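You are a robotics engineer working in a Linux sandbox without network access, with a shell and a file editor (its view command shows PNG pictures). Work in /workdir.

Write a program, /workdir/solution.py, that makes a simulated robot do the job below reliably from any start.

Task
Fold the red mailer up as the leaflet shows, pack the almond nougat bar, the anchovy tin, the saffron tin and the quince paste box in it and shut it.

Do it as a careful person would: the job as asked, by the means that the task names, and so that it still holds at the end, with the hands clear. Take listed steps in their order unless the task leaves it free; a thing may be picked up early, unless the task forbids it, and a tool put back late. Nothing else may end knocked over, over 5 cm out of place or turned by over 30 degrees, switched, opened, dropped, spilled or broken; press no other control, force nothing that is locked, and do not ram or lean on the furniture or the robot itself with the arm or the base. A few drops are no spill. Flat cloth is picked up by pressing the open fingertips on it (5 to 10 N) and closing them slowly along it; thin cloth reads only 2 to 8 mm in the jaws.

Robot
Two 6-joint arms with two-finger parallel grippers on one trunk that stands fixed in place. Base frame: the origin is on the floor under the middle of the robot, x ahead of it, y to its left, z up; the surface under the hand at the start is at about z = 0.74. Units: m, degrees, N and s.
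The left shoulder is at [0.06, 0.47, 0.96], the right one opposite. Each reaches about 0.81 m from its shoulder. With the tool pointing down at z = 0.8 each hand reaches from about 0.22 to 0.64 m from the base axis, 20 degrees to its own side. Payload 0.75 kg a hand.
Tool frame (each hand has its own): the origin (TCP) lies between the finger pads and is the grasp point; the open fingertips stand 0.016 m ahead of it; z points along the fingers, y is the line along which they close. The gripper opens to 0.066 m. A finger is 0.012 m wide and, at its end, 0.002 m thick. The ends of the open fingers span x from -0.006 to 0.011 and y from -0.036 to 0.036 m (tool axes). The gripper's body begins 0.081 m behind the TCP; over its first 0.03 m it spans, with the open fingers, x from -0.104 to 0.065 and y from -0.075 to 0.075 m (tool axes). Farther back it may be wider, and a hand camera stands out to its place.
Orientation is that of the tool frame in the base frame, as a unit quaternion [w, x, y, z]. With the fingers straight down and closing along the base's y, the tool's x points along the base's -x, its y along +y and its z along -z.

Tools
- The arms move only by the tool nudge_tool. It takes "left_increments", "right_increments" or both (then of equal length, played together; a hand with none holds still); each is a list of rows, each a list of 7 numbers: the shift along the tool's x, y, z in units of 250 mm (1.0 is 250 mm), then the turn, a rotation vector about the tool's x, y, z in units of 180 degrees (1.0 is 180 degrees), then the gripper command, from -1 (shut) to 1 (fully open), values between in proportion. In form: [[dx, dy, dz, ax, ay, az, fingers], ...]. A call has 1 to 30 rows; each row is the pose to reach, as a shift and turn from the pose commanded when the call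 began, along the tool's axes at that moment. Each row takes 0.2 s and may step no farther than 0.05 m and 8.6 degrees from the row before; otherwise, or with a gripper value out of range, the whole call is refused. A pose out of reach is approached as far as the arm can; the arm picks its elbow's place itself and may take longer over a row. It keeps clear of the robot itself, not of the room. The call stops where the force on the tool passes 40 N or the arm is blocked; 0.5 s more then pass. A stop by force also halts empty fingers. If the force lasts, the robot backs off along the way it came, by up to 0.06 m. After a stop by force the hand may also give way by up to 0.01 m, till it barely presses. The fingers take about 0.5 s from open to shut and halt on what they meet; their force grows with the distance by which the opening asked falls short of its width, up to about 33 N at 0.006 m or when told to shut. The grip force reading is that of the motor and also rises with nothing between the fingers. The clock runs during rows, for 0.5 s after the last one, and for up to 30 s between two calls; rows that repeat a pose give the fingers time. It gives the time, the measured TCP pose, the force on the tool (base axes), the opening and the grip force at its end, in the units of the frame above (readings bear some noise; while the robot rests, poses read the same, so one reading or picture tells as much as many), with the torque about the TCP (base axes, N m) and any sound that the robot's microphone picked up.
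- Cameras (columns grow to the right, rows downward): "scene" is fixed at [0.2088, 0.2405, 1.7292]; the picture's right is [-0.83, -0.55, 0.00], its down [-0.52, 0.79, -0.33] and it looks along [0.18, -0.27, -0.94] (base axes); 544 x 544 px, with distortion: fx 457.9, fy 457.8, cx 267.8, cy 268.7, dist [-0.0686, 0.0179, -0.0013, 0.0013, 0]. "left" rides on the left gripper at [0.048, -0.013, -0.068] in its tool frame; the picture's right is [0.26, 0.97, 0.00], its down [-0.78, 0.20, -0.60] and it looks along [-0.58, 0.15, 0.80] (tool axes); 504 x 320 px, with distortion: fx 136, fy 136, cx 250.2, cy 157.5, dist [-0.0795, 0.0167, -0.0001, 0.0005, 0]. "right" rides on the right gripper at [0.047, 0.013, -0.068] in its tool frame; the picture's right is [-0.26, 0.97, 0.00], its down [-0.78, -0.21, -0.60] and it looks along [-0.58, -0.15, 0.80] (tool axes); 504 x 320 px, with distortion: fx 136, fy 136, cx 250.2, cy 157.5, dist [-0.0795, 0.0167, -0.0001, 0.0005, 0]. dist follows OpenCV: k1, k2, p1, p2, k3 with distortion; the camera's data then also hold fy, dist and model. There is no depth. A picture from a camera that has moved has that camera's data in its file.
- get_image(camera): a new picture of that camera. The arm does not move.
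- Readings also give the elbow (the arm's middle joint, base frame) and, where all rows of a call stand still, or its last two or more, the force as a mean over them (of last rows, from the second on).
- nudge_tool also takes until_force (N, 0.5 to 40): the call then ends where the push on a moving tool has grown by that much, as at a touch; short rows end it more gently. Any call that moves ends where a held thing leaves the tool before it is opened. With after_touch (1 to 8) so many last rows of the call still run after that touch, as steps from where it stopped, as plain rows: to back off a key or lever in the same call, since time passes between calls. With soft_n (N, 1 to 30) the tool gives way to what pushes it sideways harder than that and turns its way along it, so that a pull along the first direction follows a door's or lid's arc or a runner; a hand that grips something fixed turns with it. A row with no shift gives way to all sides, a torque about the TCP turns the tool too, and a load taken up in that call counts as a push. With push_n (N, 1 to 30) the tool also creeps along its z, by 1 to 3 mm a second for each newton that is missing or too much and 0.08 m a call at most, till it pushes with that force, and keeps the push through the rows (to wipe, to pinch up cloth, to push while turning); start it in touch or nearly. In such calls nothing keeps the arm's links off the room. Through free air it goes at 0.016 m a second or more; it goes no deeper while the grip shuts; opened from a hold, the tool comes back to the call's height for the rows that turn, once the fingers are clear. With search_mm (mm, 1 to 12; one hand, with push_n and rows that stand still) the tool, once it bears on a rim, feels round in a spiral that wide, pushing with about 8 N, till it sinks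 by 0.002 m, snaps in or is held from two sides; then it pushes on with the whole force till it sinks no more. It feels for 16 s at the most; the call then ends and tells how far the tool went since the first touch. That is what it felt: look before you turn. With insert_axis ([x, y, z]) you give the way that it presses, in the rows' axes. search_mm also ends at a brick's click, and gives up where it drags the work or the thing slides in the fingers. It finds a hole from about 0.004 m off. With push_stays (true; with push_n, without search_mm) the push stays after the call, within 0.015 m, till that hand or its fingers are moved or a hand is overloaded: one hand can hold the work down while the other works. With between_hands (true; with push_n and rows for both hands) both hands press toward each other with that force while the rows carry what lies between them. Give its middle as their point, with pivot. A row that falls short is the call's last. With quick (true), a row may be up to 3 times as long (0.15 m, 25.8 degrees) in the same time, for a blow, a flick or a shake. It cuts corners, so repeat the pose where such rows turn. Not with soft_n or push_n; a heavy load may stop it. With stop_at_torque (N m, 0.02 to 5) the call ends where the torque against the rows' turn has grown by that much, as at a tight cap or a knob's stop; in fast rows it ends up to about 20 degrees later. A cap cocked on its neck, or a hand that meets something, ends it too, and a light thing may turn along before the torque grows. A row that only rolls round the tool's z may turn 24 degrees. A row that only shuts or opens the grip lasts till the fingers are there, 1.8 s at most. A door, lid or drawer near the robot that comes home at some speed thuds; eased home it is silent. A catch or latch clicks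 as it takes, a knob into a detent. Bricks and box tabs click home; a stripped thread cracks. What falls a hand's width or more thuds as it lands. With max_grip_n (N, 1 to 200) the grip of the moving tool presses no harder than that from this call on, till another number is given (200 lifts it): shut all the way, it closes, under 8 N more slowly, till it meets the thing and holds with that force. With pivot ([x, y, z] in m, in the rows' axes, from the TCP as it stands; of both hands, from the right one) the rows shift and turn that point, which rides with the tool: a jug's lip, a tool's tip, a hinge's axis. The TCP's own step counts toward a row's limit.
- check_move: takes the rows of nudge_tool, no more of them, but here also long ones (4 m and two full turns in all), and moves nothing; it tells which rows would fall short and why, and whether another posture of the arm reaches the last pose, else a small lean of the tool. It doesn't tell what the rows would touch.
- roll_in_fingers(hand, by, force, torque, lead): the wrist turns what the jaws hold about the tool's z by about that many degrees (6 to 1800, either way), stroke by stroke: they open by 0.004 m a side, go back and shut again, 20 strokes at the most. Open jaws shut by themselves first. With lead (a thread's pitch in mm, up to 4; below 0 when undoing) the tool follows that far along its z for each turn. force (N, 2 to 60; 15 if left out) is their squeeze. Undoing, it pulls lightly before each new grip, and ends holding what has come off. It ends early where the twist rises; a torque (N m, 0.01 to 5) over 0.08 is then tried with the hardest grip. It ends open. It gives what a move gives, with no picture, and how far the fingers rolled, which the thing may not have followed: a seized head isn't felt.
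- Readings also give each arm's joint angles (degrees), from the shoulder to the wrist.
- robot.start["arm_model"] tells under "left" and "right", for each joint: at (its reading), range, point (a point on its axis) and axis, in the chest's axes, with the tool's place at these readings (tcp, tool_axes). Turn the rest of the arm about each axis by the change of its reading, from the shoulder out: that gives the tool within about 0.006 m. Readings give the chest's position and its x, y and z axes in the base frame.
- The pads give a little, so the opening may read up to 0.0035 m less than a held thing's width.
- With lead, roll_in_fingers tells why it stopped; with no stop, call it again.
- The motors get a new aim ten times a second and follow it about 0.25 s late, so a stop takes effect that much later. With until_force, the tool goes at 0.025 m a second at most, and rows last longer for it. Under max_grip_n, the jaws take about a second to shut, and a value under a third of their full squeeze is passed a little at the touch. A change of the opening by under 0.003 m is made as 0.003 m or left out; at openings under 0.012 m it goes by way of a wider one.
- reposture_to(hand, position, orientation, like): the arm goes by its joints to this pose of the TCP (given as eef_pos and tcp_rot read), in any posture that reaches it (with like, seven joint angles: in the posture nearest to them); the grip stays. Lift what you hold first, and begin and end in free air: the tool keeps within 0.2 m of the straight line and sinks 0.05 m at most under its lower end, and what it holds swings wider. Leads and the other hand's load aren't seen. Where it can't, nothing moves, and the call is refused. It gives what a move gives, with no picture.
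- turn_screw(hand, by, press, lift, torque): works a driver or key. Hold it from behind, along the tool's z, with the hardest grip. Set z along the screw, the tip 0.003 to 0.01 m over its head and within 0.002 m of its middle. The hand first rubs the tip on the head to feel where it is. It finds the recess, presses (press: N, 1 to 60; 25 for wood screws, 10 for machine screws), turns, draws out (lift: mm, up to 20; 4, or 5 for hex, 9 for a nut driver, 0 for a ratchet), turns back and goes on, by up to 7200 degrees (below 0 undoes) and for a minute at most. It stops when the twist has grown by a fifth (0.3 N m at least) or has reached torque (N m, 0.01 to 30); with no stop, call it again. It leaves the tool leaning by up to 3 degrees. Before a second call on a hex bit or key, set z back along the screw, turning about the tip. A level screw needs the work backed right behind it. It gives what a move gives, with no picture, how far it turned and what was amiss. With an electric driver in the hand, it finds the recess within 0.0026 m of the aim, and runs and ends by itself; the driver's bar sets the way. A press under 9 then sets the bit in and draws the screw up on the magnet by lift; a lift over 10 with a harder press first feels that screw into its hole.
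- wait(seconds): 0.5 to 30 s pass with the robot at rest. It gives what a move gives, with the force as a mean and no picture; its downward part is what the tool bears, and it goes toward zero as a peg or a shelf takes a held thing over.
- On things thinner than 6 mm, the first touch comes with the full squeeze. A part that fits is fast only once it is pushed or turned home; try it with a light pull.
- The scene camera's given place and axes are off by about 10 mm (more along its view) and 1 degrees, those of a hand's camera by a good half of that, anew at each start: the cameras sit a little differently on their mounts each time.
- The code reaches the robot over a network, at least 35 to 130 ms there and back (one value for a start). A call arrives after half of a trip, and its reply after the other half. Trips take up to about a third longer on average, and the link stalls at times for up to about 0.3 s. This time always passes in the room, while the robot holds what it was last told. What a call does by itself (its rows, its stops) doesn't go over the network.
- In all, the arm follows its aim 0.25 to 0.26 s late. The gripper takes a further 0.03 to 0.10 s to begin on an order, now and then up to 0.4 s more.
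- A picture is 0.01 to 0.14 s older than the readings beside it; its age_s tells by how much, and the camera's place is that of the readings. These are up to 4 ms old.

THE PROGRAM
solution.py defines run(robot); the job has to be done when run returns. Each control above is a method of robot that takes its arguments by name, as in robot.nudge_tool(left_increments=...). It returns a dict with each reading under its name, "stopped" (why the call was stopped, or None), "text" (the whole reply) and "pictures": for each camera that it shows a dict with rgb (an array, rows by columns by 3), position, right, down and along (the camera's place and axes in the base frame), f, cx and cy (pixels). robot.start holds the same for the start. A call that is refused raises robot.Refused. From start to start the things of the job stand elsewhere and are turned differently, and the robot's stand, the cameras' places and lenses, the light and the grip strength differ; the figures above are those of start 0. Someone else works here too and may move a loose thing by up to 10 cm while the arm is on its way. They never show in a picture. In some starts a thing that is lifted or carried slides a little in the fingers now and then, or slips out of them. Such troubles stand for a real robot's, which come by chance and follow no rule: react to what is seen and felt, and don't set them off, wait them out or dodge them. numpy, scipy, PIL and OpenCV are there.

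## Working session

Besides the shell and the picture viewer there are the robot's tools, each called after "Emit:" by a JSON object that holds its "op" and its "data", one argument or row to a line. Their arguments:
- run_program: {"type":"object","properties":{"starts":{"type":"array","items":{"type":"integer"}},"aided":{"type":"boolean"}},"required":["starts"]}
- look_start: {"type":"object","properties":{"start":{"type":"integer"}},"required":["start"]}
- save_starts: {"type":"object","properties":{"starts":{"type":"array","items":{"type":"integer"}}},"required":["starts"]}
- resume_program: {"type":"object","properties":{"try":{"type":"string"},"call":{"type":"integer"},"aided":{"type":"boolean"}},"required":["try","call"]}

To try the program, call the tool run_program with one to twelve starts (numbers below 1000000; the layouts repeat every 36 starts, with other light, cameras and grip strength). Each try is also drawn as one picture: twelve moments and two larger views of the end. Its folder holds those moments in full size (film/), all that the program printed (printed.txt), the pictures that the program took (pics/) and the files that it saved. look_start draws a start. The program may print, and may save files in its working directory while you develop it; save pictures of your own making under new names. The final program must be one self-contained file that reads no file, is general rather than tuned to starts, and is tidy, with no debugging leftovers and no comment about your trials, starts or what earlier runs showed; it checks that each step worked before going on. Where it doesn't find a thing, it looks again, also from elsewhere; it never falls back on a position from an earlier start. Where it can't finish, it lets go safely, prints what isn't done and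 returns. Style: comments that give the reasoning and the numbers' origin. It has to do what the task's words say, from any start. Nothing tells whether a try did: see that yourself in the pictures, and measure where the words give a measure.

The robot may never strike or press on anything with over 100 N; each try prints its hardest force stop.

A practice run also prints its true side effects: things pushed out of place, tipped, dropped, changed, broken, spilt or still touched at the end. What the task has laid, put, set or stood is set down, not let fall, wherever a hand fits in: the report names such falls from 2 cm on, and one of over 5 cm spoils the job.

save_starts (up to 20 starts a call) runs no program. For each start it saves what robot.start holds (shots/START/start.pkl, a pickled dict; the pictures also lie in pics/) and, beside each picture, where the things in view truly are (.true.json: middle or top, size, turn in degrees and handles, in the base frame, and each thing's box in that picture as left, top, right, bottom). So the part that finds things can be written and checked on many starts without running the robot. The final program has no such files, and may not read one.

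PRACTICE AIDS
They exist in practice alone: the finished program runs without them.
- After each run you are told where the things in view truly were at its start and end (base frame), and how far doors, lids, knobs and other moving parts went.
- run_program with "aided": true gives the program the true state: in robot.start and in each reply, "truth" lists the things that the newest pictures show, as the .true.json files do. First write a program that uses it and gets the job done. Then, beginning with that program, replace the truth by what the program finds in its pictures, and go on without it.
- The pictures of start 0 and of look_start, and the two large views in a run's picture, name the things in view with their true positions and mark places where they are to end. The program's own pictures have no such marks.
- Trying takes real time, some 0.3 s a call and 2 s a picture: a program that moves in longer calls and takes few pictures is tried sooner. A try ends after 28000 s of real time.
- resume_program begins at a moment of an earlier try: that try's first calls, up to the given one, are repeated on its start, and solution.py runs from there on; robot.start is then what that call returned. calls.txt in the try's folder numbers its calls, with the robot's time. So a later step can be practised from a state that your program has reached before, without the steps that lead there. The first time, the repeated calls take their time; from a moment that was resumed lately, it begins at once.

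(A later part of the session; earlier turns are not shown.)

```bash
cd /workdir && cat p/40_mailer.py p/50_view.py p/60_watch.py
```

```text
# ---------------------------------------------------------------- the mailer's shape
# Mailer axes: origin under the middle of its floor, x toward the lid, y left, z up.
# Outlines and creases are in mm, measured on the flat blank.

def mirrored(half):
    return half + [(x, -y) for x, y in half[::-1]]


def blank():
    """name: (parent, a point of the crease, direction from the crease into the panel, outline)"""
    panels = {
        "floor": (None, (0, 0), (1, 0), mirrored([(-59, 94.9), (-59, 98.3), (59, 98.3), (59, 94.9)])),
        "front": ("floor", (-59, 0), (-1, 0), mirrored([(-106.5, 3), (-109, 7.5), (-113, 10), (-116.2, 10.5),
                                                        (-116.2, 94.9), (-59, 94.9)])),
        "back": ("floor", (59, 0), (1, 0), mirrored([(59, 94.9), (116.2, 94.9), (117, 87.1)])),
        "lid": ("back", (117, 0), (1, 0), mirrored([(117, 87.1), (231, 87.1), (231.6, 81.7)])),
        "tuck": ("lid", (231.6, 0), (1, 0), mirrored([(231.6, 81.7), (265, 81.7), (272, 80.3), (277.5, 76.5),
                                                      (281.4, 70.6), (282.8, 63.7)])),
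    }
    ear = [(61, 94.9), (61, 146), (65, 149.7), (97.8, 149.7), (111, 126), (114, 94.9)]
    wing = [(119, 87.1), (124.5, 102.5), (135.3, 115.7), (150.5, 127), (167.4, 135.8), (207, 135.8), (223, 87.1)]
    for side, s in (("left", 1), ("right", -1)):
        for name, parent, crease, outline in (
                ("front ear", "front", 94.9, [(-x, y) for x, y in ear]),
                ("back ear", "back", 94.9, ear),
                ("wing", "lid", 87.1, wing),
                ("outer", "floor", 98.3, [(-59, 98.3), (-59, 156.3), (59, 156.3), (59, 98.3)]),
                ("rim", side + " outer", 156.3, [(-55.5, 156.3), (-55.3, 163), (55.3, 163), (55.5, 156.3)]),
                ("inner", side + " rim", 163, [(-55.3, 163), (-53.6, 218.7), (53.6, 218.7), (55.3, 163)])):
            panels[f"{side} {name}"] = parent, (0, s * crease), (0, s), [(x, s * y) for x, y in outline]
    return panels


PANELS = blank()
NAMES = list(PANELS)
GRID, GRID_ORIGIN = 0.25, vec(-125, -230)   # mm: cell and corner of the map of the blank


def panel_map():
    """Which panel (its number + 1) lies at each cell of the flat blank."""
    cells = np.zeros((1680, 1840), np.uint8)
    fill = lambda outline, value: cv2.fillPoly(
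        cells, [np.round((np.array(outline) - GRID_ORIGIN)[:, ::-1] / GRID * 16).astype(np.int32)], value, shift=4)
    for i, name in enumerate(NAMES):
        fill(PANELS[name][3], i + 1)
    for sx in (1, -1):
        for sy in (1, -1):      # the slots that the tabs click into
            fill([(sx * x, sy * y) for x, y in ((18.5, 88.9), (18.5, 93.7), (43, 93.7), (43, 88.9))], 0)
    return cells


PANEL_MAP = panel_map()


def panel_at(flat):
    cell = np.round((flat[..., :2] / MM - GRID_ORIGIN) / GRID).clip(0, vec(*PANEL_MAP.shape) - 1).astype(int)
    return PANEL_MAP[cell[..., 0], cell[..., 1]].astype(int) - 1


def edge_samples():
    """Points every 4 mm along the panels' outlines, their directions, and their panels."""
    points, directions, owners = [], [], []
    for i, name in enumerate(NAMES):
        outline = np.array([(x, y, 0) for x, y in PANELS[name][3]]) * MM
        for a, b in zip(outline, np.roll(outline, -1, 0)):
            count = int(np.linalg.norm(b - a) / (4 * MM))
            for part in (np.arange(count) + 0.5) / max(count, 1):
                point = a + (b - a) * part
                beside = panel_at(point + np.outer([1, -1], np.cross(unit(b - a), Z)) * 0.6 * MM)
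                if beside.max() == i or beside.min() < 0:   # a crease is sampled once only
                    points.append(point)
                    directions.append(unit(b - a))
                    owners.append(i)
    return np.array(points), np.array(directions), np.array(owners)


EDGE_POINTS, EDGE_DIRECTIONS, EDGE_OWNERS = edge_samples()
CORNERS = np.array([(x, y, 0) for name in NAMES for x, y in PANELS[name][3]]) * MM
CORNER_OWNERS = np.array([i for i, name in enumerate(NAMES) for _ in PANELS[name][3]])
CORNER_ENDS = np.cumsum(np.bincount(CORNER_OWNERS))


def carries(crease, panel):
    return panel is not None and (panel == crease or carries(crease, PANELS[panel][0]))


CARRIES = np.array([[carries(crease, panel) for crease in NAMES] for panel in NAMES])


class Mailer:
    """Where the mailer lies and how far each crease is folded (degrees, 0 is flat)."""

    def __init__(self, x, y, yaw):
        self.place = vec(x, y, yaw)
        self.folds = dict.fromkeys(NAMES[1:], 0.0)

    def copy(self, **folds):
        other = Mailer(*self.place)
        other.folds = {**self.folds, **folds}
        return other

    @property
    def axes(self):
        return about(Z, self.place[2])

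    def point(self, x, y, z):
        """Base-frame position of a point given in mailer axes (mm)."""
        return vec(*self.place[:2], TABLE) + self.axes @ vec(x, y, z) * MM

    def frames(self):
        """For each panel: rotation and shift from the flat blank to the base frame, and its crease."""
        out = {"floor": (self.axes, self.point(0, 0, CARD / MM / 2), self.point(0, 0, 0), Z)}
        for name in NAMES[1:]:
            parent, on, into, _ = PANELS[name]
            R, t = out[parent][:2]
            on, axis = vec(*on, 0) * MM, vec(into[1], -into[0], 0)
            turned = R @ rotation(axis * np.radians(self.folds[name]))
            out[name] = turned, t + R @ on - turned @ on, t + R @ on, R @ axis
        return [np.array(part) for part in zip(*out.values())]

    def corners(self):
        turns, shifts = self.frames()[:2]
        return np.einsum("nij,nj->ni", turns[CORNER_OWNERS], CORNERS) + shifts[CORNER_OWNERS]

    def on_panel(self, name, flat, R):
        """Base-frame position and orientation of a pose given on the flat blank (mm)."""
        turn, shift = (part[NAMES.index(name)] for part in self.frames()[:2])
        return turn @ vec(*flat) * MM + shift, turn @ R

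    def cast(self, eye, rays):
        """What rays meet: 1 for a red face, 0 for a brown cut edge or nothing; and how far off."""
        red, depth = np.zeros(rays.shape[:-1]), np.full(rays.shape[:-1], np.inf)
        for i, (R, t) in enumerate(zip(*self.frames()[:2])):
            start, along = (eye - t) @ R, rays @ R
            slope = np.where(np.abs(along[..., 2]) < 1e-6, 1e-6, along[..., 2])
            for face, level in ((0, -1), (0, 0), (1, 1)):
                far = (level * np.sign(start[2]) * CARD / 2 - start[2]) / slope
                hit = (panel_at(start + along * far[..., None]) == i) & (far > 0) & (far < depth + face * 0.5 * MM)
                red[hit], depth[hit] = face, far[hit]
        return red, depth


# ---------------------------------------------------------------- seeing the mailer

class View:
    """A picture and the pose of its camera (R: columns right, down, along; eye: its place)."""

    def __init__(self, picture):
        self.rgb = picture["rgb"]
        self.R = squared_up(np.column_stack([picture["right"], picture["down"], picture["along"]]))
        self.eye = np.array(picture["position"], float)
        self.lens = np.array([[picture["f"], 0, picture["cx"]], [0, picture["fy"], picture["cy"]], [0, 0, 1]])
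        self.dist = np.array(picture["dist"], float)
        colour = cv2.GaussianBlur(self.rgb.astype(np.float32), (0, 0), 0.6) + 6
        r, g, b = np.moveaxis(colour, -1, 0)
        # Wood, greys and white have green halfway between red and blue; the board has far less.
        red = 3 * (r - 2 * g + b) / (r + g + b)
        bright = colour.max(-1)
        board = red[(red > 0.3) & (bright > 70)]
        self.red = np.clip(red / (np.median(board) if len(board) > 200 else 0.6), 0, 1)
        self.dark = (bright < 48) | ((bright < 85) & (self.red < 0.6) & (r - b < 0.25 * r))     # the grippers
        grey = np.ptp(colour, axis=-1) < 0.12 * bright                                          # the arms
        votes = np.where(self.dark | grey, -0.05, np.clip(2 * self.red - 1, -1, 1)).astype(np.float32)
        self.votes = cv2.resize(votes, None, fx=0.5, fy=0.5, interpolation=cv2.INTER_AREA)
        self.votes /= max(np.maximum(self.votes, 0).sum(), 1500)

    def project(self, points):
        local = (points - self.eye) @ self.R
        x, y = np.moveaxis(local[..., :2] / np.maximum(local[..., 2:], 1e-3), -1, 0)
        k1, k2, p1, p2, _ = self.dist
        r2 = x * x + y * y
        radial = 1 + k1 * r2 + k2 * r2 * r2
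        bent = np.stack([x * radial + 2 * p1 * x * y + p2 * (r2 + 2 * x * x),
                         y * radial + 2 * p2 * x * y + p1 * (r2 + 2 * y * y)], -1)
        return bent * self.lens.diagonal()[:2] + self.lens[:2, 2]

    def rays(self, pixels):
        flat = cv2.undistortPointsIter(pixels.reshape(-1, 1, 2).astype(float), self.lens, self.dist, None, None,
                                       (cv2.TERM_CRITERIA_COUNT, 12, 0)).reshape(pixels.shape)
        rays = np.concatenate([flat, np.ones_like(flat[..., :1])], -1) @ self.R.T
        return rays / np.linalg.norm(rays, axis=-1, keepdims=True)

    def inside(self, pixels, margin=0):
        return ((pixels >= margin) & (pixels <= vec(*self.red.shape[::-1]) - 1 - margin)).all(-1)

    def sample(self, image, pixels):
        return ndimage.map_coordinates(image.astype(np.float32), [pixels[..., 1], pixels[..., 0]], order=1, mode="nearest")

    def shift(self, twist):
        self.eye, self.R = self.eye + twist[:3], rotation(twist[3:]) @ self.R

    def overlap(self, corners):
        """How much red, less other things, lies within the outlines of these panels; in units of the red in view."""
        mask = np.zeros(self.votes.shape, np.uint8)
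        local = (corners - self.eye) @ self.R
        # The lens model holds only within the picture, so far-off corners are drawn in to its border.
        local[:, 2] = np.maximum(local[:, 2], np.linalg.norm(local[:, :2], axis=1) / 2.6)
        pixels = np.round(((self.project(local @ self.R.T + self.eye) + 0.5) / 2 - 0.5) * 16).astype(np.int32)
        for outline in np.split(pixels, CORNER_ENDS[:-1]):
            cv2.fillPoly(mask, [outline], 1, shift=4)
        return cv2.mean(self.votes, mask)[0] * cv2.countNonZero(mask)

    def match(self, mailer, reach):
        """Look for the mailer's edges up to `reach` pixels from where the model has them.

        Across each edge the model's profile of redness is slid along the picture's. Gives, for
        the edges that should show, their panel, whether they were found, by how many pixels
        they are off, their place, and how their picture moves as that place does."""
        turns, shifts = mailer.frames()[:2]
        points = np.einsum("nij,nj->ni", turns[EDGE_OWNERS], EDGE_POINTS) + shifts[EDGE_OWNERS]
        pixels = self.project(points)
        keep = self.inside(pixels, 4) & ((points - self.eye) @ self.R[:, 2] > 0.02)
        points, pixels, owners = points[keep], pixels[keep], EDGE_OWNERS[keep]
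        if not keep.any():
            return owners, np.zeros(0, bool), np.zeros(0), points, points
        moves = np.stack([self.project(points + axis * 1e-4) - pixels for axis in (X, Y, Z)], -1) / 1e-4
        along = np.einsum("nij,njk,nk->ni", moves, turns[owners], EDGE_DIRECTIONS[keep])
        across = along[:, ::-1] * vec(1, -1) / (np.linalg.norm(along, axis=1, keepdims=True) + 1e-9)
        line = lambda half: pixels[:, None] + across[:, None] * np.arange(-half, half + 0.01, 0.25)[:, None]
        red, depth = mailer.cast(self.eye, self.rays(line(4.5)))
        open_view = depth[:, 16:21].max(1) > np.linalg.norm(points - self.eye, axis=1) - 6 * MM
        profile = ndimage.gaussian_filter1d(red, 3.6, axis=1, mode="nearest")
        slide = lambda image: np.lib.stride_tricks.sliding_window_view(self.sample(image, line(4.5 + reach)), 37, axis=1)
        cost = ((slide(self.red) - profile[:, None]) ** 2).mean(-1) / (profile.var(1, keepdims=True) + 0.004)
        offsets = np.linspace(-reach, reach, cost.shape[1])
        hidden = slide(self.dark).mean(-1) > 0.12
        best = (cost + hidden * 9 + 0.15 * (offsets / reach) ** 2).argmin(1).clip(1, len(offsets) - 2)
        before, least, after = (cost[np.arange(len(best)), best + i] for i in (-1, 0, 1))
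        off = offsets[best] + (0.125 * (before - after) / np.maximum(before - 2 * least + after, 1e-6)).clip(-0.25, 0.25)
        found = (least < 0.55) & (least <= np.minimum(before, after) + 0.01) & ~hidden[np.arange(len(best)), best]
        shows = open_view & (np.ptp(profile, axis=1) > 0.45) & (found | ~hidden[:, len(offsets) // 2])
        return [part[shows] for part in (owners, found, off, points, np.einsum("ni,nij->nj", across, moves))]


def fit_outline(mailer, views, place_spread, fold_spreads):
    """Coarse fit: try steps of shrinking size, and keep those that lay the model over more red."""
    spreads = np.r_[place_spread, list(fold_spreads.values())]
    start = np.r_[mailer.place, [mailer.folds[name] for name in fold_spreads]]

    def score(x):
        values = start + x * spreads
        mailer.place = values[:3]
        mailer.folds.update(zip(fold_spreads, values[3:]))
        corners = mailer.corners()
        return sum(view.overlap(corners) for view in views) - 0.002 * x @ x

    x, random = np.zeros(len(start)), np.random.default_rng(0)
    best = score(x)
    for size in np.geomspace(1, 0.08, 10):
        for step in np.vstack([np.eye(len(x)), random.normal(size=(len(x), len(x))) / np.sqrt(len(x))]) * size:
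            for sign in (1, -1):
                while (tried := score(x + sign * step)) > best:
                    x, best = x + sign * step, tried
    return score(x)


def fit(mailer, views, place_spread, fold_spreads, reaches=(8, 5, 3, 2)):
    """Move the model and the cameras so that its edges meet those in the pictures.

    place_spread (m, m, degrees), fold_spreads (degrees by crease) and each view's `spread`
    (m, radians) say how far each may be off beforehand. Returns, by panel, how many edge
    points should show and how many were met, and the information matrix of the unknowns."""
    free = [NAMES.index(name) for name in fold_spreads]
    spreads = np.r_[place_spread, list(fold_spreads.values()), np.concatenate([np.repeat(v.spread, 3) for v in views])]
    moved = np.zeros(len(spreads))
    for reach in reaches:
        _, _, pivots, axes = mailer.frames()
        rows, misses, shown, met = [], [], np.zeros(len(NAMES)), np.zeros(len(NAMES))
        for i, view in enumerate(views):
            owners, found, off, points, gains = view.match(mailer, reach)
            np.add.at(shown, owners, 1)
            np.add.at(met, owners[found & (np.abs(off) < 1.5)], 1)
            owners, off, points, gains = owners[found], off[found], points[found], gains[found]
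            J = np.zeros((len(off), len(spreads)))
            J[:, :2] = gains[:, :2]
            for column, crease in enumerate([0] + free, 2):
                J[:, column] = (np.cross(axes[crease], points - pivots[crease]) * gains).sum(1) \
                    * CARRIES[owners, crease] * np.pi / 180
            first = 3 + len(free) + 6 * i
            J[:, first:first + 6] = -np.c_[gains, np.cross(points - view.eye, gains)]
            rows.append(J * spreads)
            misses.append(off)
        J, miss, step = np.vstack(rows), np.concatenate(misses), np.zeros(len(spreads))
        for scale in np.geomspace(reach, max(0.5, reach / 6), 8):
            # Neighbouring points err together, so each counts as no better than a pixel.
            weights = 1 / (1 + ((miss - J @ step) / scale) ** 2) ** 2 / max(1, reach / 3) ** 2
            information = J.T @ (J * weights[:, None]) + np.eye(len(spreads))
            step = np.linalg.solve(information, J.T @ (miss * weights) - moved)
        moved += step
        step = step * spreads
        mailer.place += step[:3]
        for name, change in zip(fold_spreads, step[3:]):
            mailer.folds[name] += change
        for view, twist in zip(views, step[3 + len(free):].reshape(-1, 6)):
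            view.shift(twist)
    return dict(zip(NAMES, shown)), dict(zip(NAMES, met)), information / np.outer(spreads + 1e-12, spreads + 1e-12)


class Watcher(Mover):
    """Keeps track of the mailer, and learns the arms' and cameras' errors from pictures of it."""

    def __init__(self, robot):
        super().__init__(robot)
        self.mailer = None
        self.scene = None       # place and axes of the scene camera, once fitted

    def view(self, arm=None):
        """A new picture from a hand, or from the scene camera."""
        name = arm.name if arm else "scene"
        view = View(self.robot.get_image(camera=name)["pictures"][name])
        if arm:
            view.eye, view.R = arm.camera(arm.joints(self.reply))
        elif self.scene:
            view.eye, view.R = self.scene
        view.spread = (0.0007, 0.003) if arm else (0.001, 0.002)
        return view

    def park(self, *arms):
        """Hands high and to their own sides, where they hide little."""
        places = {arm: vec(0.30, np.sign(arm.shoulder[1]) * 0.42, 1.0) for arm in arms}
        self.travel({arm: (p, arm.natural(p, 0), 1) for arm, p in places.items()})

    def find_blank(self, views):
        """Rough place of the flat blank: slide its shape over the red seen on the table's plane."""
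        cell = 0.005
        xs, ys = np.arange(0, 0.85, cell), np.arange(-0.5, 0.75, cell)
        plane = np.stack([*np.meshgrid(xs, ys, indexing="ij"), np.full((len(xs), len(ys)), TABLE)], -1)
        votes = np.zeros(plane.shape[:2], np.float32)
        for view in views:
            pixels = view.project(plane)
            seen = view.inside(pixels) & ((plane - view.eye) @ view.R[:, 2] > 0.05)
            votes += seen * (1 - view.sample(view.dark, pixels)) * (view.sample(view.red, pixels) - 0.3)
        span = np.arange(-60, 61) * cell
        around = np.stack([*np.meshgrid(span, span, indexing="ij"), np.zeros((121, 121))], -1)
        best = 0, None
        for yaw in range(-45, 46, 3):
            shape = (panel_at(around @ about(Z, yaw)) >= 0).astype(np.float32)
            score = cv2.filter2D(votes, -1, shape * 2 - cv2.dilate(shape, np.ones((9, 9))), borderType=cv2.BORDER_CONSTANT)
            i, j = np.unravel_index(score.argmax(), score.shape)
            best = max(best, (score[i, j] / shape.sum(), Mailer(xs[i], ys[j], yaw)), key=lambda pair: pair[0])
        return best[1] if best[0] > 0.2 else None

    def calibrate(self):
        """Picture the flat blank from varied postures, and fit each arm's errors to what is seen."""
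        # Each shot: place over the blank (m), and the tool's tilt, roll and lean (degrees).
        shots = {self.left: [(-0.02, 0, 0.20, 0, -40, 0), (-0.02, 0.10, 0.12, 10, 0, 20), (0, -0.08, 0.12, 20, -70, 0),
                             (0, 0, 0.14, 10, -90, -30), (0.03, 0.16, 0.10, -10, 10, -35), (0.06, 0.08, 0.11, -20, 90, 0),
                             (0.04, 0.10, 0.10, 0, 130, 25), (0, 0, 0.07, 0, 0, 0)],
                 self.right: [(0, -0.20, 0.20, 15, 0, 0), (0, -0.22, 0.12, 15, -120, 0), (0.03, -0.20, 0.10, 10, -40, 25),
                              (0.04, -0.25, 0.15, 5, 20, -25), (0.04, -0.16, 0.12, 20, 80, 0), (0, -0.14, 0.13, 25, 150, 0),
                              (0, -0.10, 0.08, 20, 0, 0)]}
        seen = []
        for arm, poses in shots.items():
            for x, y, z, tilt, roll, lean in poses:
                p = vec(max(self.mailer.place[0] + x, 0.3), self.mailer.place[1] + y, TABLE + z)
                self.travel({arm: (p, self.reachable(arm, p, tilt, roll, lean), 1)})
                view = self.view(arm)
                view.spread = 0.02, 0.06
                shown, met, information = fit(self.mailer, [view], (0, 0, 0), {}, (22, 15, 9, 5, 3, 2, 2))
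                if sum(met.values()) > max(80, 0.45 * sum(shown.values())):
                    spread = np.linalg.inv(information[3:, 3:]) + np.diag([0.0005 ** 2] * 3 + [0.0015 ** 2] * 3)
                    seen.append((arm, arm.joints(self.reply), view, np.linalg.cholesky(np.linalg.inv(spread)).T))
                    misfit = self.fit_errors(seen)
            self.park(arm)
        return len(seen) >= 12 and misfit < 2.5

    def fit_errors(self, seen):
        """Fit the arms' errors and the blank's place to the camera poses found. Returns the misfit."""
        arms, middle = (self.left, self.right), self.mailer.point(0, 0, 0)
        # Joints read up to some degrees wrong, and the cameras sit up to a centimetre off.
        spreads = np.r_[0.02, 0.02, 0.05, np.tile(np.repeat([0.02, 0.04, 0.002, 0.005, 0.008, 0.012], [3, 3, 3, 2, 3, 3]), 2)]

        def moved(view, x):
            turn = rotation(Z * x[2])
            return middle + vec(*x[:2], 0) + turn @ (view.eye - middle), turn @ view.R

        def misses(x):
            parts = [x / spreads]
            for arm, q, view, weights in seen:
                (eye, R), (true_eye, true_R) = arm.camera(q, x[3:].reshape(2, -1)[arms.index(arm)]), moved(view, x)
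                parts.append(weights @ np.r_[eye - true_eye, rotvec(R @ true_R.T)])
            return np.concatenate(parts)

        x = np.r_[0, 0, 0, self.left.errors, self.right.errors]
        for _ in range(2):
            miss = misses(x)
            J = np.column_stack([misses(x + step) - miss for step in np.eye(len(x)) * 1e-4]) / 1e-4
            x = x - np.linalg.lstsq(J, miss, rcond=None)[0]
        misfit = np.mean(misses(x)[len(x):] ** 2)
        self.left.errors, self.right.errors = x[3:].reshape(2, -1)
        self.mailer.place += vec(*x[:2], np.degrees(x[2]))
        for _, _, view, _ in seen:
            view.eye, view.R = moved(view, x)
        return misfit

    def reachable(self, arm, p, tilt, roll=0.0, lean=0.0, point=np.zeros(3)):
        """The natural orientation, tilted further if the tool's `point` can't reach p otherwise."""
        for more in range(0, 61, 4):
            R = arm.natural(p, tilt + more, roll, lean)
            q = arm.posture(p - R @ point - Z * 0.01, R)
            if q is not None and q[1] < arm.limits[1, 1] - 0.07:
                return R
        raise Failed(f"the {arm.name} hand can't reach {p.round(3)}")

    def settle_in(self):
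        """Find the blank and calibrate on it; again if it has been moved meanwhile."""
        self.take_over(self.left)
        self.take_over(self.right)
        views = [View(picture) for picture in self.robot.start["pictures"].values()]
        for _ in range(3):
            self.mailer = self.find_blank(views)
            self.park(self.right) if self.mailer else self.park(self.left, self.right)
            if self.mailer and self.calibrate():
                view = self.view()
                view.spread = 0.012, 0.018
                fit(self.mailer, [view], (0, 0, 0), {}, (14, 8, 5, 3, 2, 2))
                self.scene = view.eye, view.R
                return
            self.left.errors, self.right.errors = np.zeros((2, 17))
            views = [self.view(), self.view(self.left), self.view(self.right)]
        raise Failed("the flat mailer wasn't found")

    def look(self, arms, folds=None, moved=0.005):
        """Update the mailer from new pictures (None among `arms` is the scene camera).

        `folds` and `moved` tell how far creases (degrees) and the place (m) may be from the model's."""
        folds = {**{name: 3 for name, angle in self.mailer.folds.items() if abs(angle) > 3}, **(folds or {})}
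        self.views = [self.view(arm) for arm in arms]
        fit_outline(self.mailer, self.views, (moved, moved, moved * 400), folds)
        self.shown, self.met, _ = fit(self.mailer, self.views, (0.004, 0.004, 2), {name: max(3, spread / 2) for name, spread in folds.items()},
                                      (9, 6, 4, 2, 2))
```

```bash
cd /workdir && cat p/70_fold.py
```

```text
# ---------------------------------------------------------------- folding
# The board's creases keep about 0.56 of a bend beyond 12 degrees, so a panel that is to stay
# square has to be bent nearly double.

OPEN = 0.066
SIDES = {"left": 1, "right": -1}
WALLS = {"back": 1, "front": -1}
RIM_HEIGHT = 60.6   # mm: top of a finished side wall


def pad(side, opening=OPEN):
    """The end of one finger's pad, in tool axes."""
    return TIP + Y * side * opening / 2


def jaws(opening):
    """The gripper command for an opening (m)."""
    return float(np.clip(2 * opening / OPEN - 1, -1, 1))


class Job(Watcher):

    def __init__(self, robot):
        super().__init__(robot)
        self.holding = None     # the arm that presses the mailer down
        self.locked = set()     # the sides whose tabs are home

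    def at(self, place, R, point, fingers=None):
        """Way point that puts the tool's `point` at `place` (mm), with both place and R in mailer axes."""
        R = self.mailer.axes @ R
        return self.mailer.point(*place) - R @ point, R, fingers

    def felt(self, arm, point):
        """Where the tool's `point` is, in mailer axes (mm)."""
        p, R = self.where(arm)
        return self.mailer.axes.T @ (p + R @ point - self.mailer.point(0, 0, 0)) / MM

    def rise(self, arm, height=0.13, fingers=None):
        p, R = arm.pose(arm.aim)
        self.go({arm: [(vec(*p[:2], max(p[2], TABLE + height)), R, fingers)]}, hold=0)

    def survey(self, folds=None, moved=0.005):
        """Look at the mailer from the left, and from above, without turning the wrist over."""
        arm, flipped = self.left, self.left.aim[4] < 0
        if flipped:
            p, R = self.mailer.point(-20, 0, 140) + Y * 0.21, tool_frame(vec(0.1, -0.55, -1), -X)
        else:
            p, R = self.mailer.point(-50, 0, 150) + Y * 0.19, tool_frame(-Z, vec(1, 0.5 * cosd(self.mailer.place[2]), 0))
        self.travel({arm: (p, R, 1)}, flipped)
        self.look([arm, None], folds, moved)

    def press(self, arm, p, R, force):
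        """Bring the fingertips down on what lies at this pose, and press with this force."""
        self.go({arm: [(p + Z * 0.012, R, None)]}, hold=0)
        self.go({arm: [(p + Z * 0.001, R, None), (*arm.pressing(p, R, force * Z / 2), None), (*arm.pressing(p, R, force), None)]},
                step=0.004)

    def hold_down(self, arm, side):
        """Press both fingertips on one side's flap, or on its rim, so that the mailer can't slide or turn."""
        if self.holding:
            return
        s, done = SIDES[side], side in self.locked
        out = self.mailer.axes @ Y * s
        if done:
            # The hand keeps away from the lid, and its wide side is turned outward to leave room for
            # the other hand. The rim is right over the floor's edge, so the push is a little inward.
            spot, roll, least, opening, force = vec(-26, s * 96, RIM_HEIGHT), -1, 25, 0.042, -14 * Z - 3 * out
        else:
            spot, roll, least, opening, force = vec(0, s * 185, CARD / MM), 1, 5, OPEN, -14 * Z
        for tilt in range(least, 56, 5):
            p, R, _ = self.at(spot, tool_frame(-Y * s * sind(tilt) - Z * cosd(tilt), X * s * roll), TIP + X * 0.003 * roll)
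            q = arm.posture(p - Z * 0.015, R)
            if q is not None and q[1] < arm.limits[1, 1] - 0.05:
                break
        self.travel({arm: (p + Z * 0.08 + out * 0.03, R, jaws(opening))})
        self.press(arm, p, R, force)
        self.holding = arm

    def let_up(self):
        if self.holding:
            arm, self.holding = self.holding, None
            p, R = self.where(arm)
            self.go({arm: [(p + Z * 0.008, R, None)]}, step=0.006, hold=0)
            self.go({arm: [(p + Z * 0.09 - R[:, 2] * 0.04, R, None)]}, hold=0)
            self.park(arm)

    def drag(self, *places):
        """Slide the mailer through these places: by its front wall, or, while that lies flat,
        with the open fingertips pressed on its floor."""
        arm, wall, goal = self.left, self.mailer.folds["front"] > 60, places[-1] - self.mailer.place
        if np.linalg.norm(goal[:2]) < 0.012 and abs(goal[2]) < 5:
            return
        self.let_up()

        def pose(place, roll):
            mailer = Mailer(*place)
            R = mailer.axes @ tool_frame(-Z + X * 0.03 * wall, X * roll)
            return mailer.point(*((-60, 0, 36) if wall else (-22, 0, CARD / MM))) - R @ TIP, R

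        # Of the two ways to hold the hand, take the one that keeps the wrist's roll in its range.
        roll = min((1, -1), key=lambda roll: 9 if (q := arm.posture(*pose(self.mailer.place, roll))) is None
                   else abs(q[5] + np.radians(goal[2]) / 2))
        over = lambda: self.mailer.point(-62, 0, 146)
        self.travel({arm: (over() + vec(0, 0.24, 0.04), pose(self.mailer.place, roll)[1], 0.2 if wall else 1)})
        self.go({arm: [(over(), None, None)]})
        self.look([arm])
        p, R = pose(self.mailer.place, roll)
        path = []
        for start, end in zip((self.mailer.place, *places), places):
            count = 4 + int(max(np.linalg.norm((end - start)[:2]) / 0.012, abs(end[2] - start[2]) / 4.5))
            path += [pose(start + (end - start) * part, roll) for part in np.sin(np.linspace(0, np.pi / 2, count)) ** 2]
        self.go({arm: [(p + Z * 0.05, R, None)]}, hold=0)
        if wall:
            self.go({arm: [(p, R, None), (p, R, -0.3), (p, R, -0.7), (p, R, -1)]}, hold=2)
            self.go({arm: [(*step, None) for step in path]}, hold=2)
        else:
            self.press(arm, p, R, -Z * 8)
            self.go({arm: [(*arm.pressing(*step, -Z * 8), None) for step in path]}, hold=2)
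        self.mailer.place = places[-1].copy()
        p, R = self.where(arm)
        self.go({arm: [(p, R, -0.7), (p, R, -0.3)] if wall else [(p + Z * 0.008, R, None)]}, step=0.006, hold=1)
        self.go({arm: [(p + Z * 0.05, R, None), (over(), R, None), (over() + vec(0, 0.2, 0.03), R, None)]}, hold=0)
        self.survey(moved=0.015)

    def peel(self, arm, edge, inward, radius, finger, force=5):
        """Lift a flat flap by 60 degrees: push a fingertip against its cut edge, and carry that up by friction."""
        R, point = tool_frame(inward * sind(18) - Z * cosd(18), -finger * inward), pad(finger)
        at = lambda ahead, z: self.at(edge + inward * ahead + Z * z, R, point, 1)
        height = lambda: self.felt(arm, point)[2]
        self.travel({arm: at(-50, 140)})
        self.go({arm: [at(-15, 50)]})
        self.look([arm])
        # The edge is only 2.6 mm high, so the table is felt for first, and then met again lightly:
        # a fingertip that presses on it sticks.
        self.go({arm: [at(-5, 14)]}, hold=0)
        self.go({arm: [at(-4, 6), at(-4, -0.8)]}, step=0.005)
        table = height()
        self.go({arm: [at(-4, 10)]}, hold=0)
        self.go({arm: [at(-4, table + 2.5)]}, step=0.004)
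        low = 2 * table + 2.9 - height()
        self.go({arm: [at(-4, low)]}, step=0.002)
        # Pushing with the waist joint alone leaves the height as it is.
        way = unit(np.cross(Z, at(0, 0)[0] - arm.shoulder))
        way *= np.sign(way @ self.mailer.axes @ inward)
        pushing = lambda ahead, z, push: (*arm.pressing(*at(ahead, z)[:2], push, point), 1)
        for _ in range(3):
            self.go({arm: [pushing(-4, low, way * (force + 1))]}, step=0.003)
            tip(self, arm, point, f'pushed table {table:.1f}')
            if (self.felt(arm, point) - edge) @ inward > -1.2:
                break
            low += 0.4
        self.go({arm: [pushing(radius * (1 - cosd(a)), table + radius * sind(a), force * (way * cosd(a) - Z * sind(a) / 2))
                       for a in range(4, 61, 4)]}, step=0.003, hold=0)
        return R

    def lift_ear(self, wall):
        """Bend a flat wall's left ear up, so that the fingers can get under it."""
        arm, ear, x = self.left, f"left {wall} ear", WALLS[wall] * 80
        self.hold_down(self.right, "right")
        R = self.peel(arm, vec(x, 149.7, 0), -Y, 55, 1)
        self.go({arm: [self.at(vec(x, 158, 60), R, pad(1)), self.at(vec(x, 165, 75), R, pad(1))]}, step=0.015)
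        self.mailer.folds[ear] = 25
        self.look([arm], {ear: 20})

    def fold_wall(self, wall, place):
        """Clamp a wall's raised left ear and turn the wall over, while the table bears the floor.

        Once the wall stands, the mailer is carried along to `place`."""
        arm, ear, k = self.left, f"left {wall} ear", WALLS[wall]
        start, grip = self.mailer.place.copy(), tool_frame(-Y * cosd(20) - X * k * sind(20), -Z * k)

        def holding(angle, fingers=-1.0, carried=1.0):
            # The ear's own crease is bent so that the gripper's body stays off the table.
            bend = np.interp(angle, (0, 30, 60, 90, 120, 135, 152), (52, 48, 30, 5, -3, -18, -30))
            mailer = self.mailer.copy(**{wall: angle, ear: bend})
            mailer.place = start + (place - start) * carried
            p, R = mailer.on_panel(ear, (k * 92, 112, -1.3 * (fingers > -1)), grip)
            return p - R @ pad(k, OPEN * (1 + fingers) / 2) + Z * 0.003 * sind(angle) ** 2, R, fingers

        p, R, _ = holding(0, 0.3, 0)
        out = self.mailer.axes @ Y
        self.go({arm: [(arm.pose(arm.aim)[0] + out * 0.05 + Z * 0.1, None, None)]}, hold=0)
        self.travel({arm: (p + out * 0.09 + Z * 0.13, holding(15, 0.3, 0)[1], 0.3)}, flipped=True)
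        self.go({arm: [(p + out * 0.055 - Z * 0.005, R, None)]}, hold=0)
        self.go({arm: [(p + out * 0.02 - Z * 0.005, R, None), (p, R, None)]}, step=0.012, hold=0)
        self.go({arm: [holding(0, fingers, 0) for fingers in (0, -0.3, -0.6, -0.9, -1)]}, hold=2)
        print('width', self.reply['left_grip_width'])
        self.let_up()
        self.go({arm: [holding(a, carried=np.clip((a - 40) / 50, 0, 1)) for a in range(10, 121, 10)]}, hold=0)
        self.go({arm: [holding(135), holding(152)]})
        self.reply = self.robot.wait(seconds=25)    # a crease that is held goes on setting
        self.go({arm: [holding(a) for a in (135, 120, 100, 90)]}, hold=0)
        self.mailer.place = place.copy()
        p, R, _ = holding(85)
        self.go({arm: [(p, R, -0.8), (p, R, -0.4), (p - R[:, 2] * 0.05 + Z * 0.02, R, None)]}, step=0.015, hold=0)
        self.mailer.folds.update({wall: 83, ear: 3})
        self.survey({wall: 8, ear: 10, f"right {wall} ear": 8}, 0.015)

    def crease(self, arm, panel, heights, dips, radius=42):
        """Fold an ear or a wing from the side: sweep it round with one fingertip, then pinch it to its wall.

        The fingertip starts low and far from the crease, or it would push the wall over instead."""
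        wall, (_, y), (_, s), _ = PANELS[panel]
        k = WALLS.get(wall, 1)
        # A wall is left a little beyond upright; the lid stays as it is.
        rest, give = (87, 1) if wall in WALLS else (self.mailer.folds[wall], 0)
        finger = -s * k     # with the gripper's wide side up, this one is nearer to the box's middle

        def at(out, inside, opening, force=np.zeros(3), lean=0.0):
            height, dip = (np.interp(-out, (-20, 10), ends) for ends in (heights, dips))
            grip = tool_frame(-Y * s * cosd(dip) - X * k * sind(dip), -Z * s * k)
            p, R = self.mailer.copy(**{wall: rest + give * lean}).on_panel(wall, (k * height, y + s * out, inside), grip)
            point = pad(finger, opening * MM)
            return *arm.pressing(p - R @ point, R, R @ grip.T @ force, point), jaws(opening * MM)

        def around(angle, gap, force=0.0, lean=0.0):
            r = np.interp(angle, (80, 140), (radius, 24))
            out, inside = r * cosd(angle) + 2 * sind(angle), r * sind(angle) - 2 * cosd(angle)
            return at(out, inside, max(inside, radius * (angle < 91)) + gap, force * vec(0, -s * sind(angle), max(0, cosd(angle))), lean)

        # The finger's back is a wedge of 25 degrees, so it has to start that much behind the panel.
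        behind = min(self.mailer.folds[panel] - 35, 30)
        outside = lambda: at(75, radius * sind(behind) - 3, 20)
        p, R, _ = outside()
        self.travel({arm: (p + Z * 0.06 - R[:, 2] * 0.03, R, jaws(0.02))}, flipped=True)
        self.go({arm: [outside(), at(radius + 4, radius * sind(behind) - 3, 20)]}, step=0.02, hold=0)
        self.go({arm: [around(a, 12, 2.5 * np.clip(a / 60, 0, 1)) for a in np.linspace(behind + 10, 90, 9)]}, hold=0)
        # From here on the other finger backs the wall.
        self.go({arm: [around(a, 4, 3) for a in (100, 110, 120, 130, 140)] + [around(150, -4, lean=6)]}, hold=2)
        self.reply = self.robot.wait(seconds=2)
        peek(self, arm.name)
        # It stays there while the jaws open, so that the wall is left as upright as its crease allows.
        self.go({arm: [around(a, 0, lean=8) for a in (140, 125, 110, 95)]}, step=0.015)
        peek(self, arm.name)
        self.go({arm: [at(0, radius, radius + 10), at(25, radius, radius + 10), at(75, radius, radius + 10)]}, step=0.015)
        self.mailer.folds[panel] = 88
        self.survey({panel: 15, wall: 5 if give else 12})

    def on_flap(self, side, x, outer, curl, depth, R, point, fingers):
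        """Way point with the tool's `point` on the back of the inner wall, `depth` mm in from its edge."""
        rim = np.interp(curl, (0, 130, 160, 175, 180), (0, 97, 92, 68, 68))
        mailer = self.mailer.copy(**{side + " outer": outer, side + " rim": rim, side + " inner": curl - rim})
        p = mailer.on_panel(side + " inner", (x, SIDES[side] * (218.7 - depth), -1.3), R)[0]
        return p - self.mailer.axes @ R @ point, self.mailer.axes @ R, fingers

    def lift_flap(self, side):
        """Bend the end of a flat side flap up, so that a finger can get under it."""
        arm, s = self.left, SIDES[side]
        R = self.peel(arm, vec(-31, s * 222.8, 0), -Y * s, 64, 1)
        self.go({arm: [self.at(vec(-31, s * 203, 66), R, pad(1)), self.at(vec(-31, s * 235, 75), R, pad(1))]}, step=0.015)
        self.mailer.folds.update({side + " rim": 18, side + " inner": 5})
        self.look([arm], {side + " outer": 6, side + " rim": 12, side + " inner": 6})

    def raise_flap(self, side):
        """Slide one finger's pad under the flap like a ramp, and stand the outer wall up."""
        arm, s = self.left, SIDES[side]
        R = tool_frame(-Y * s * sind(50) - Z * cosd(50), Y * s)
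        low = lambda y, z: self.at(vec(-20, s * y, z), R, pad(1), 1)
        # The fingertip works its way out toward the edge: the other way, friction would jam the flap.
        on = lambda outer: self.on_flap(side, -20, outer, 36 + outer / 10, 42 - outer / 7, R, pad(1), 1)
        self.travel({arm: low(250, 75)})
        self.go({arm: [low(240, 30), low(232, 7)]}, step=0.02, hold=0)
        self.go({arm: [low(185, 7), *map(on, range(0, 91, 10))]}, step=0.012, hold=8)
        peek(self, 'left', 'scene'); tip(self, arm, pad(1))
        self.go({arm: [on(75), on(60), on(45), low(195, 70), low(215, 120)]}, step=0.02, hold=0)
        self.mailer.folds.update({side + " outer": 47, side + " rim": 20, side + " inner": 5})
        self.survey({side + " outer": 10, side + " rim": 8, side + " inner": 6})

    def roll_flap(self, side):
        """Push the standing flap over the ears with one fingertip, then pinch its tabs home."""
        arm, s, folds = self.left, SIDES[side], self.mailer.folds
        R = tool_frame(-Z, -Y)

        def at(outer, curl, opening=66, depth=5):
            turned = about(Z, np.interp(outer, (60, 88), (12 * (s > 0), 0))) @ R
            return self.on_flap(side, -16, outer, curl, depth, turned, pad(s, opening * MM), jaws(opening * MM))

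        outer, curl = folds[side + " outer"], folds[side + " rim"] + folds[side + " inner"]
        p, turned, _ = at(outer, curl, depth=15)
        out = self.mailer.axes @ Y * s
        self.travel({arm: (p + out * 0.035 + Z * 0.06, turned, 1)})
        self.go({arm: [(p + out * 0.025, turned, 1)]}, hold=0)
        self.heard = ""
        self.go({arm: [at(outer + 8, curl + 15, depth=15), at(62, 75, depth=12), at(75, 88, depth=8), at(86, 102), at(90, 115), at(90, 130, 64)]}, step=0.012, hold=0)
        self.go({arm: [at(90, 140, 52), at(90, 150, 40), at(90, 158, 31), at(90, 168, 20), at(90, 180, 0)]}, step=0.008, hold=5)
        peek(self, 'left'); print(self.reply['left_grip_width'])
        # The tabs now ride on the floor. Squeezed, the wall can't sink, so the grip is eased
        # while the fingers stroke it down.
        p, turned = self.where(arm)
        for _ in range(3):
            self.go({arm: [(p, turned, jaws(0.0088))]}, hold=9)
            self.go({arm: [(p - Z * 0.005, turned, None)]}, step=0.002, hold=3)
            peek(self, 'left'); print(self.reply['left_grip_width'], self.reply['left_gripper_force'])
            if "click" in self.heard:
                break
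            self.go({arm: [(p - Z * 0.005, turned, jaws(0.0125))]}, hold=3)
            self.go({arm: [(p, turned, None)]}, step=0.003)
        self.go({arm: [(p, turned, -0.5), (p, turned, -0.2), (p + Z * 0.07, turned, None), (p + Z * 0.12 + out * 0.05, turned, None)]}, step=0.02)
        folds.update({side + " outer": 90, side + " rim": 82, side + " inner": 98})
        self.locked.add(side)
        self.survey({side + " outer": 10, side + " rim": 10, side + " inner": 10})

    def open_lid(self):
        """Clamp the tuck flap from its free edge and bend it in, while the lid is laid back out of the hands' way."""
        arm, folds = self.left, self.mailer.folds

        def at(lid, tuck, fingers=-1.0, radius=22, y=20):
            p, R = self.mailer.copy(lid=lid, tuck=tuck).on_panel("tuck", (231.6 + radius, y, 0), tool_frame(-X, -Z))
            return p - R @ TIP, R, fingers

        start = vec(folds["lid"], folds["tuck"])
        self.travel({arm: at(*start, 0.3, 40, 220)})
        self.go({arm: [at(*start, 0.3, 40, 130)]})
        self.look([arm], {"lid": 6, "tuck": 6})
        start = vec(folds["lid"], folds["tuck"])
        self.go({arm: [at(*start, 0.3, 30, 90), at(*start, 0.3)] + [at(*start, fingers) for fingers in (-0.1, -0.4, -0.7, -1)]}, step=0.02, hold=2)
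        print('width', self.reply['left_grip_width'])
        self.go({arm: [at(*start + (vec(-90, 138) - start) * part) for part in np.linspace(0.1, 1, 10)]}, step=0.015)
        self.reply = self.robot.wait(seconds=8)
        peek(self, 'left', 'scene', 'right')
        self.go({arm: [at(-75, 120), at(-60, 100), at(-47, 82), at(-47, 82, -0.6), at(-47, 82, -0.2), at(-47, 82, -0.2, 70), at(-47, 82, -0.2, 80, 150)]}, step=0.02, hold=0)
        folds.update(lid=-47, tuck=82)
        self.survey({"lid": 12, "tuck": 15})

    def shut_lid(self):
        """Steer the tuck flap in behind the front wall with the front fingertip; the other then presses the lid down."""
        arm, folds = self.left, self.mailer.folds

        def at(panel, flat, lid, tuck, tilt, opening, force=np.zeros(3), off=0):
            # Far back the hand also leans to the left, for its reach.
            R = self.mailer.axes @ about(X, min(0, lid / 3)) @ tool_frame(X * sind(tilt) - Z * cosd(tilt), X)
            p = self.mailer.copy(lid=lid, tuck=tuck).on_panel(panel, (flat, 0, -1.3 - off), R)[0]
            point = pad(-1 if panel == "tuck" else 1, opening * MM)
            return *arm.pressing(p - R @ point, R, self.mailer.axes @ force, point), jaws(opening * MM)

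        steer = lambda lid, tuck, **more: at("tuck", 261.6, lid, tuck, max(0, lid - 55), 50, **more)
        lid, tuck = folds["lid"], folds["tuck"]
        p, R, fingers = steer(lid, tuck, off=12)
        self.travel({arm: (p + Z * 0.05 + Y * 0.16, R, fingers)})
        self.go({arm: [(p + Z * 0.05, R, None), (p, R, None)]}, step=0.025)
        peek(self, 'left')
        for part in ([(lid, tuck), (lid + 7, 98), (-15, 104)], [(0, 106), (15, 108), (28, 110), (40, 112)], [(50, 114), (58, 115), (64, 116)], [(69, 116), (74, 116)]):
            self.go({arm: [steer(a, b, force=vec(np.interp(a, (15, 64), (0, 2)), 0, -2.5)) for a, b in part]}, step=0.008)
            peek(self, 'left', 'right'); tip(self, arm, pad(-1, .05))
        self.go({arm: [at("lid", 177, 75, 0, 15, 58, -5 * Z), at("lid", 177, 76, 0, 11, 66, -5 * Z)]}, step=0.004)
        peek(self, 'left', 'right'); tip(self, arm, pad(1))
        self.go({arm: [at("lid", 177, 83, 0, 5, 66, -6 * Z), at("lid", 177, 90, 0, -1, 66, -7 * Z)]}, step=0.004)
        peek(self, 'left', 'right'); tip(self, arm, pad(1))
        self.go({arm: [at("lid", 177, 90, 0, -1, 66, -16 * Z)]}, step=0.004, hold=5)
        peek(self, 'left', 'right'); tip(self, arm, pad(1))
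        self.go({arm: [at("lid", 177, 90, 0, -1, 66, off=3), at("lid", 177, 90, 0, -1, 66, off=70)]}, step=0.01)
        folds.update(lid=90, tuck=90)
        peek(self, 'left', 'right')
```

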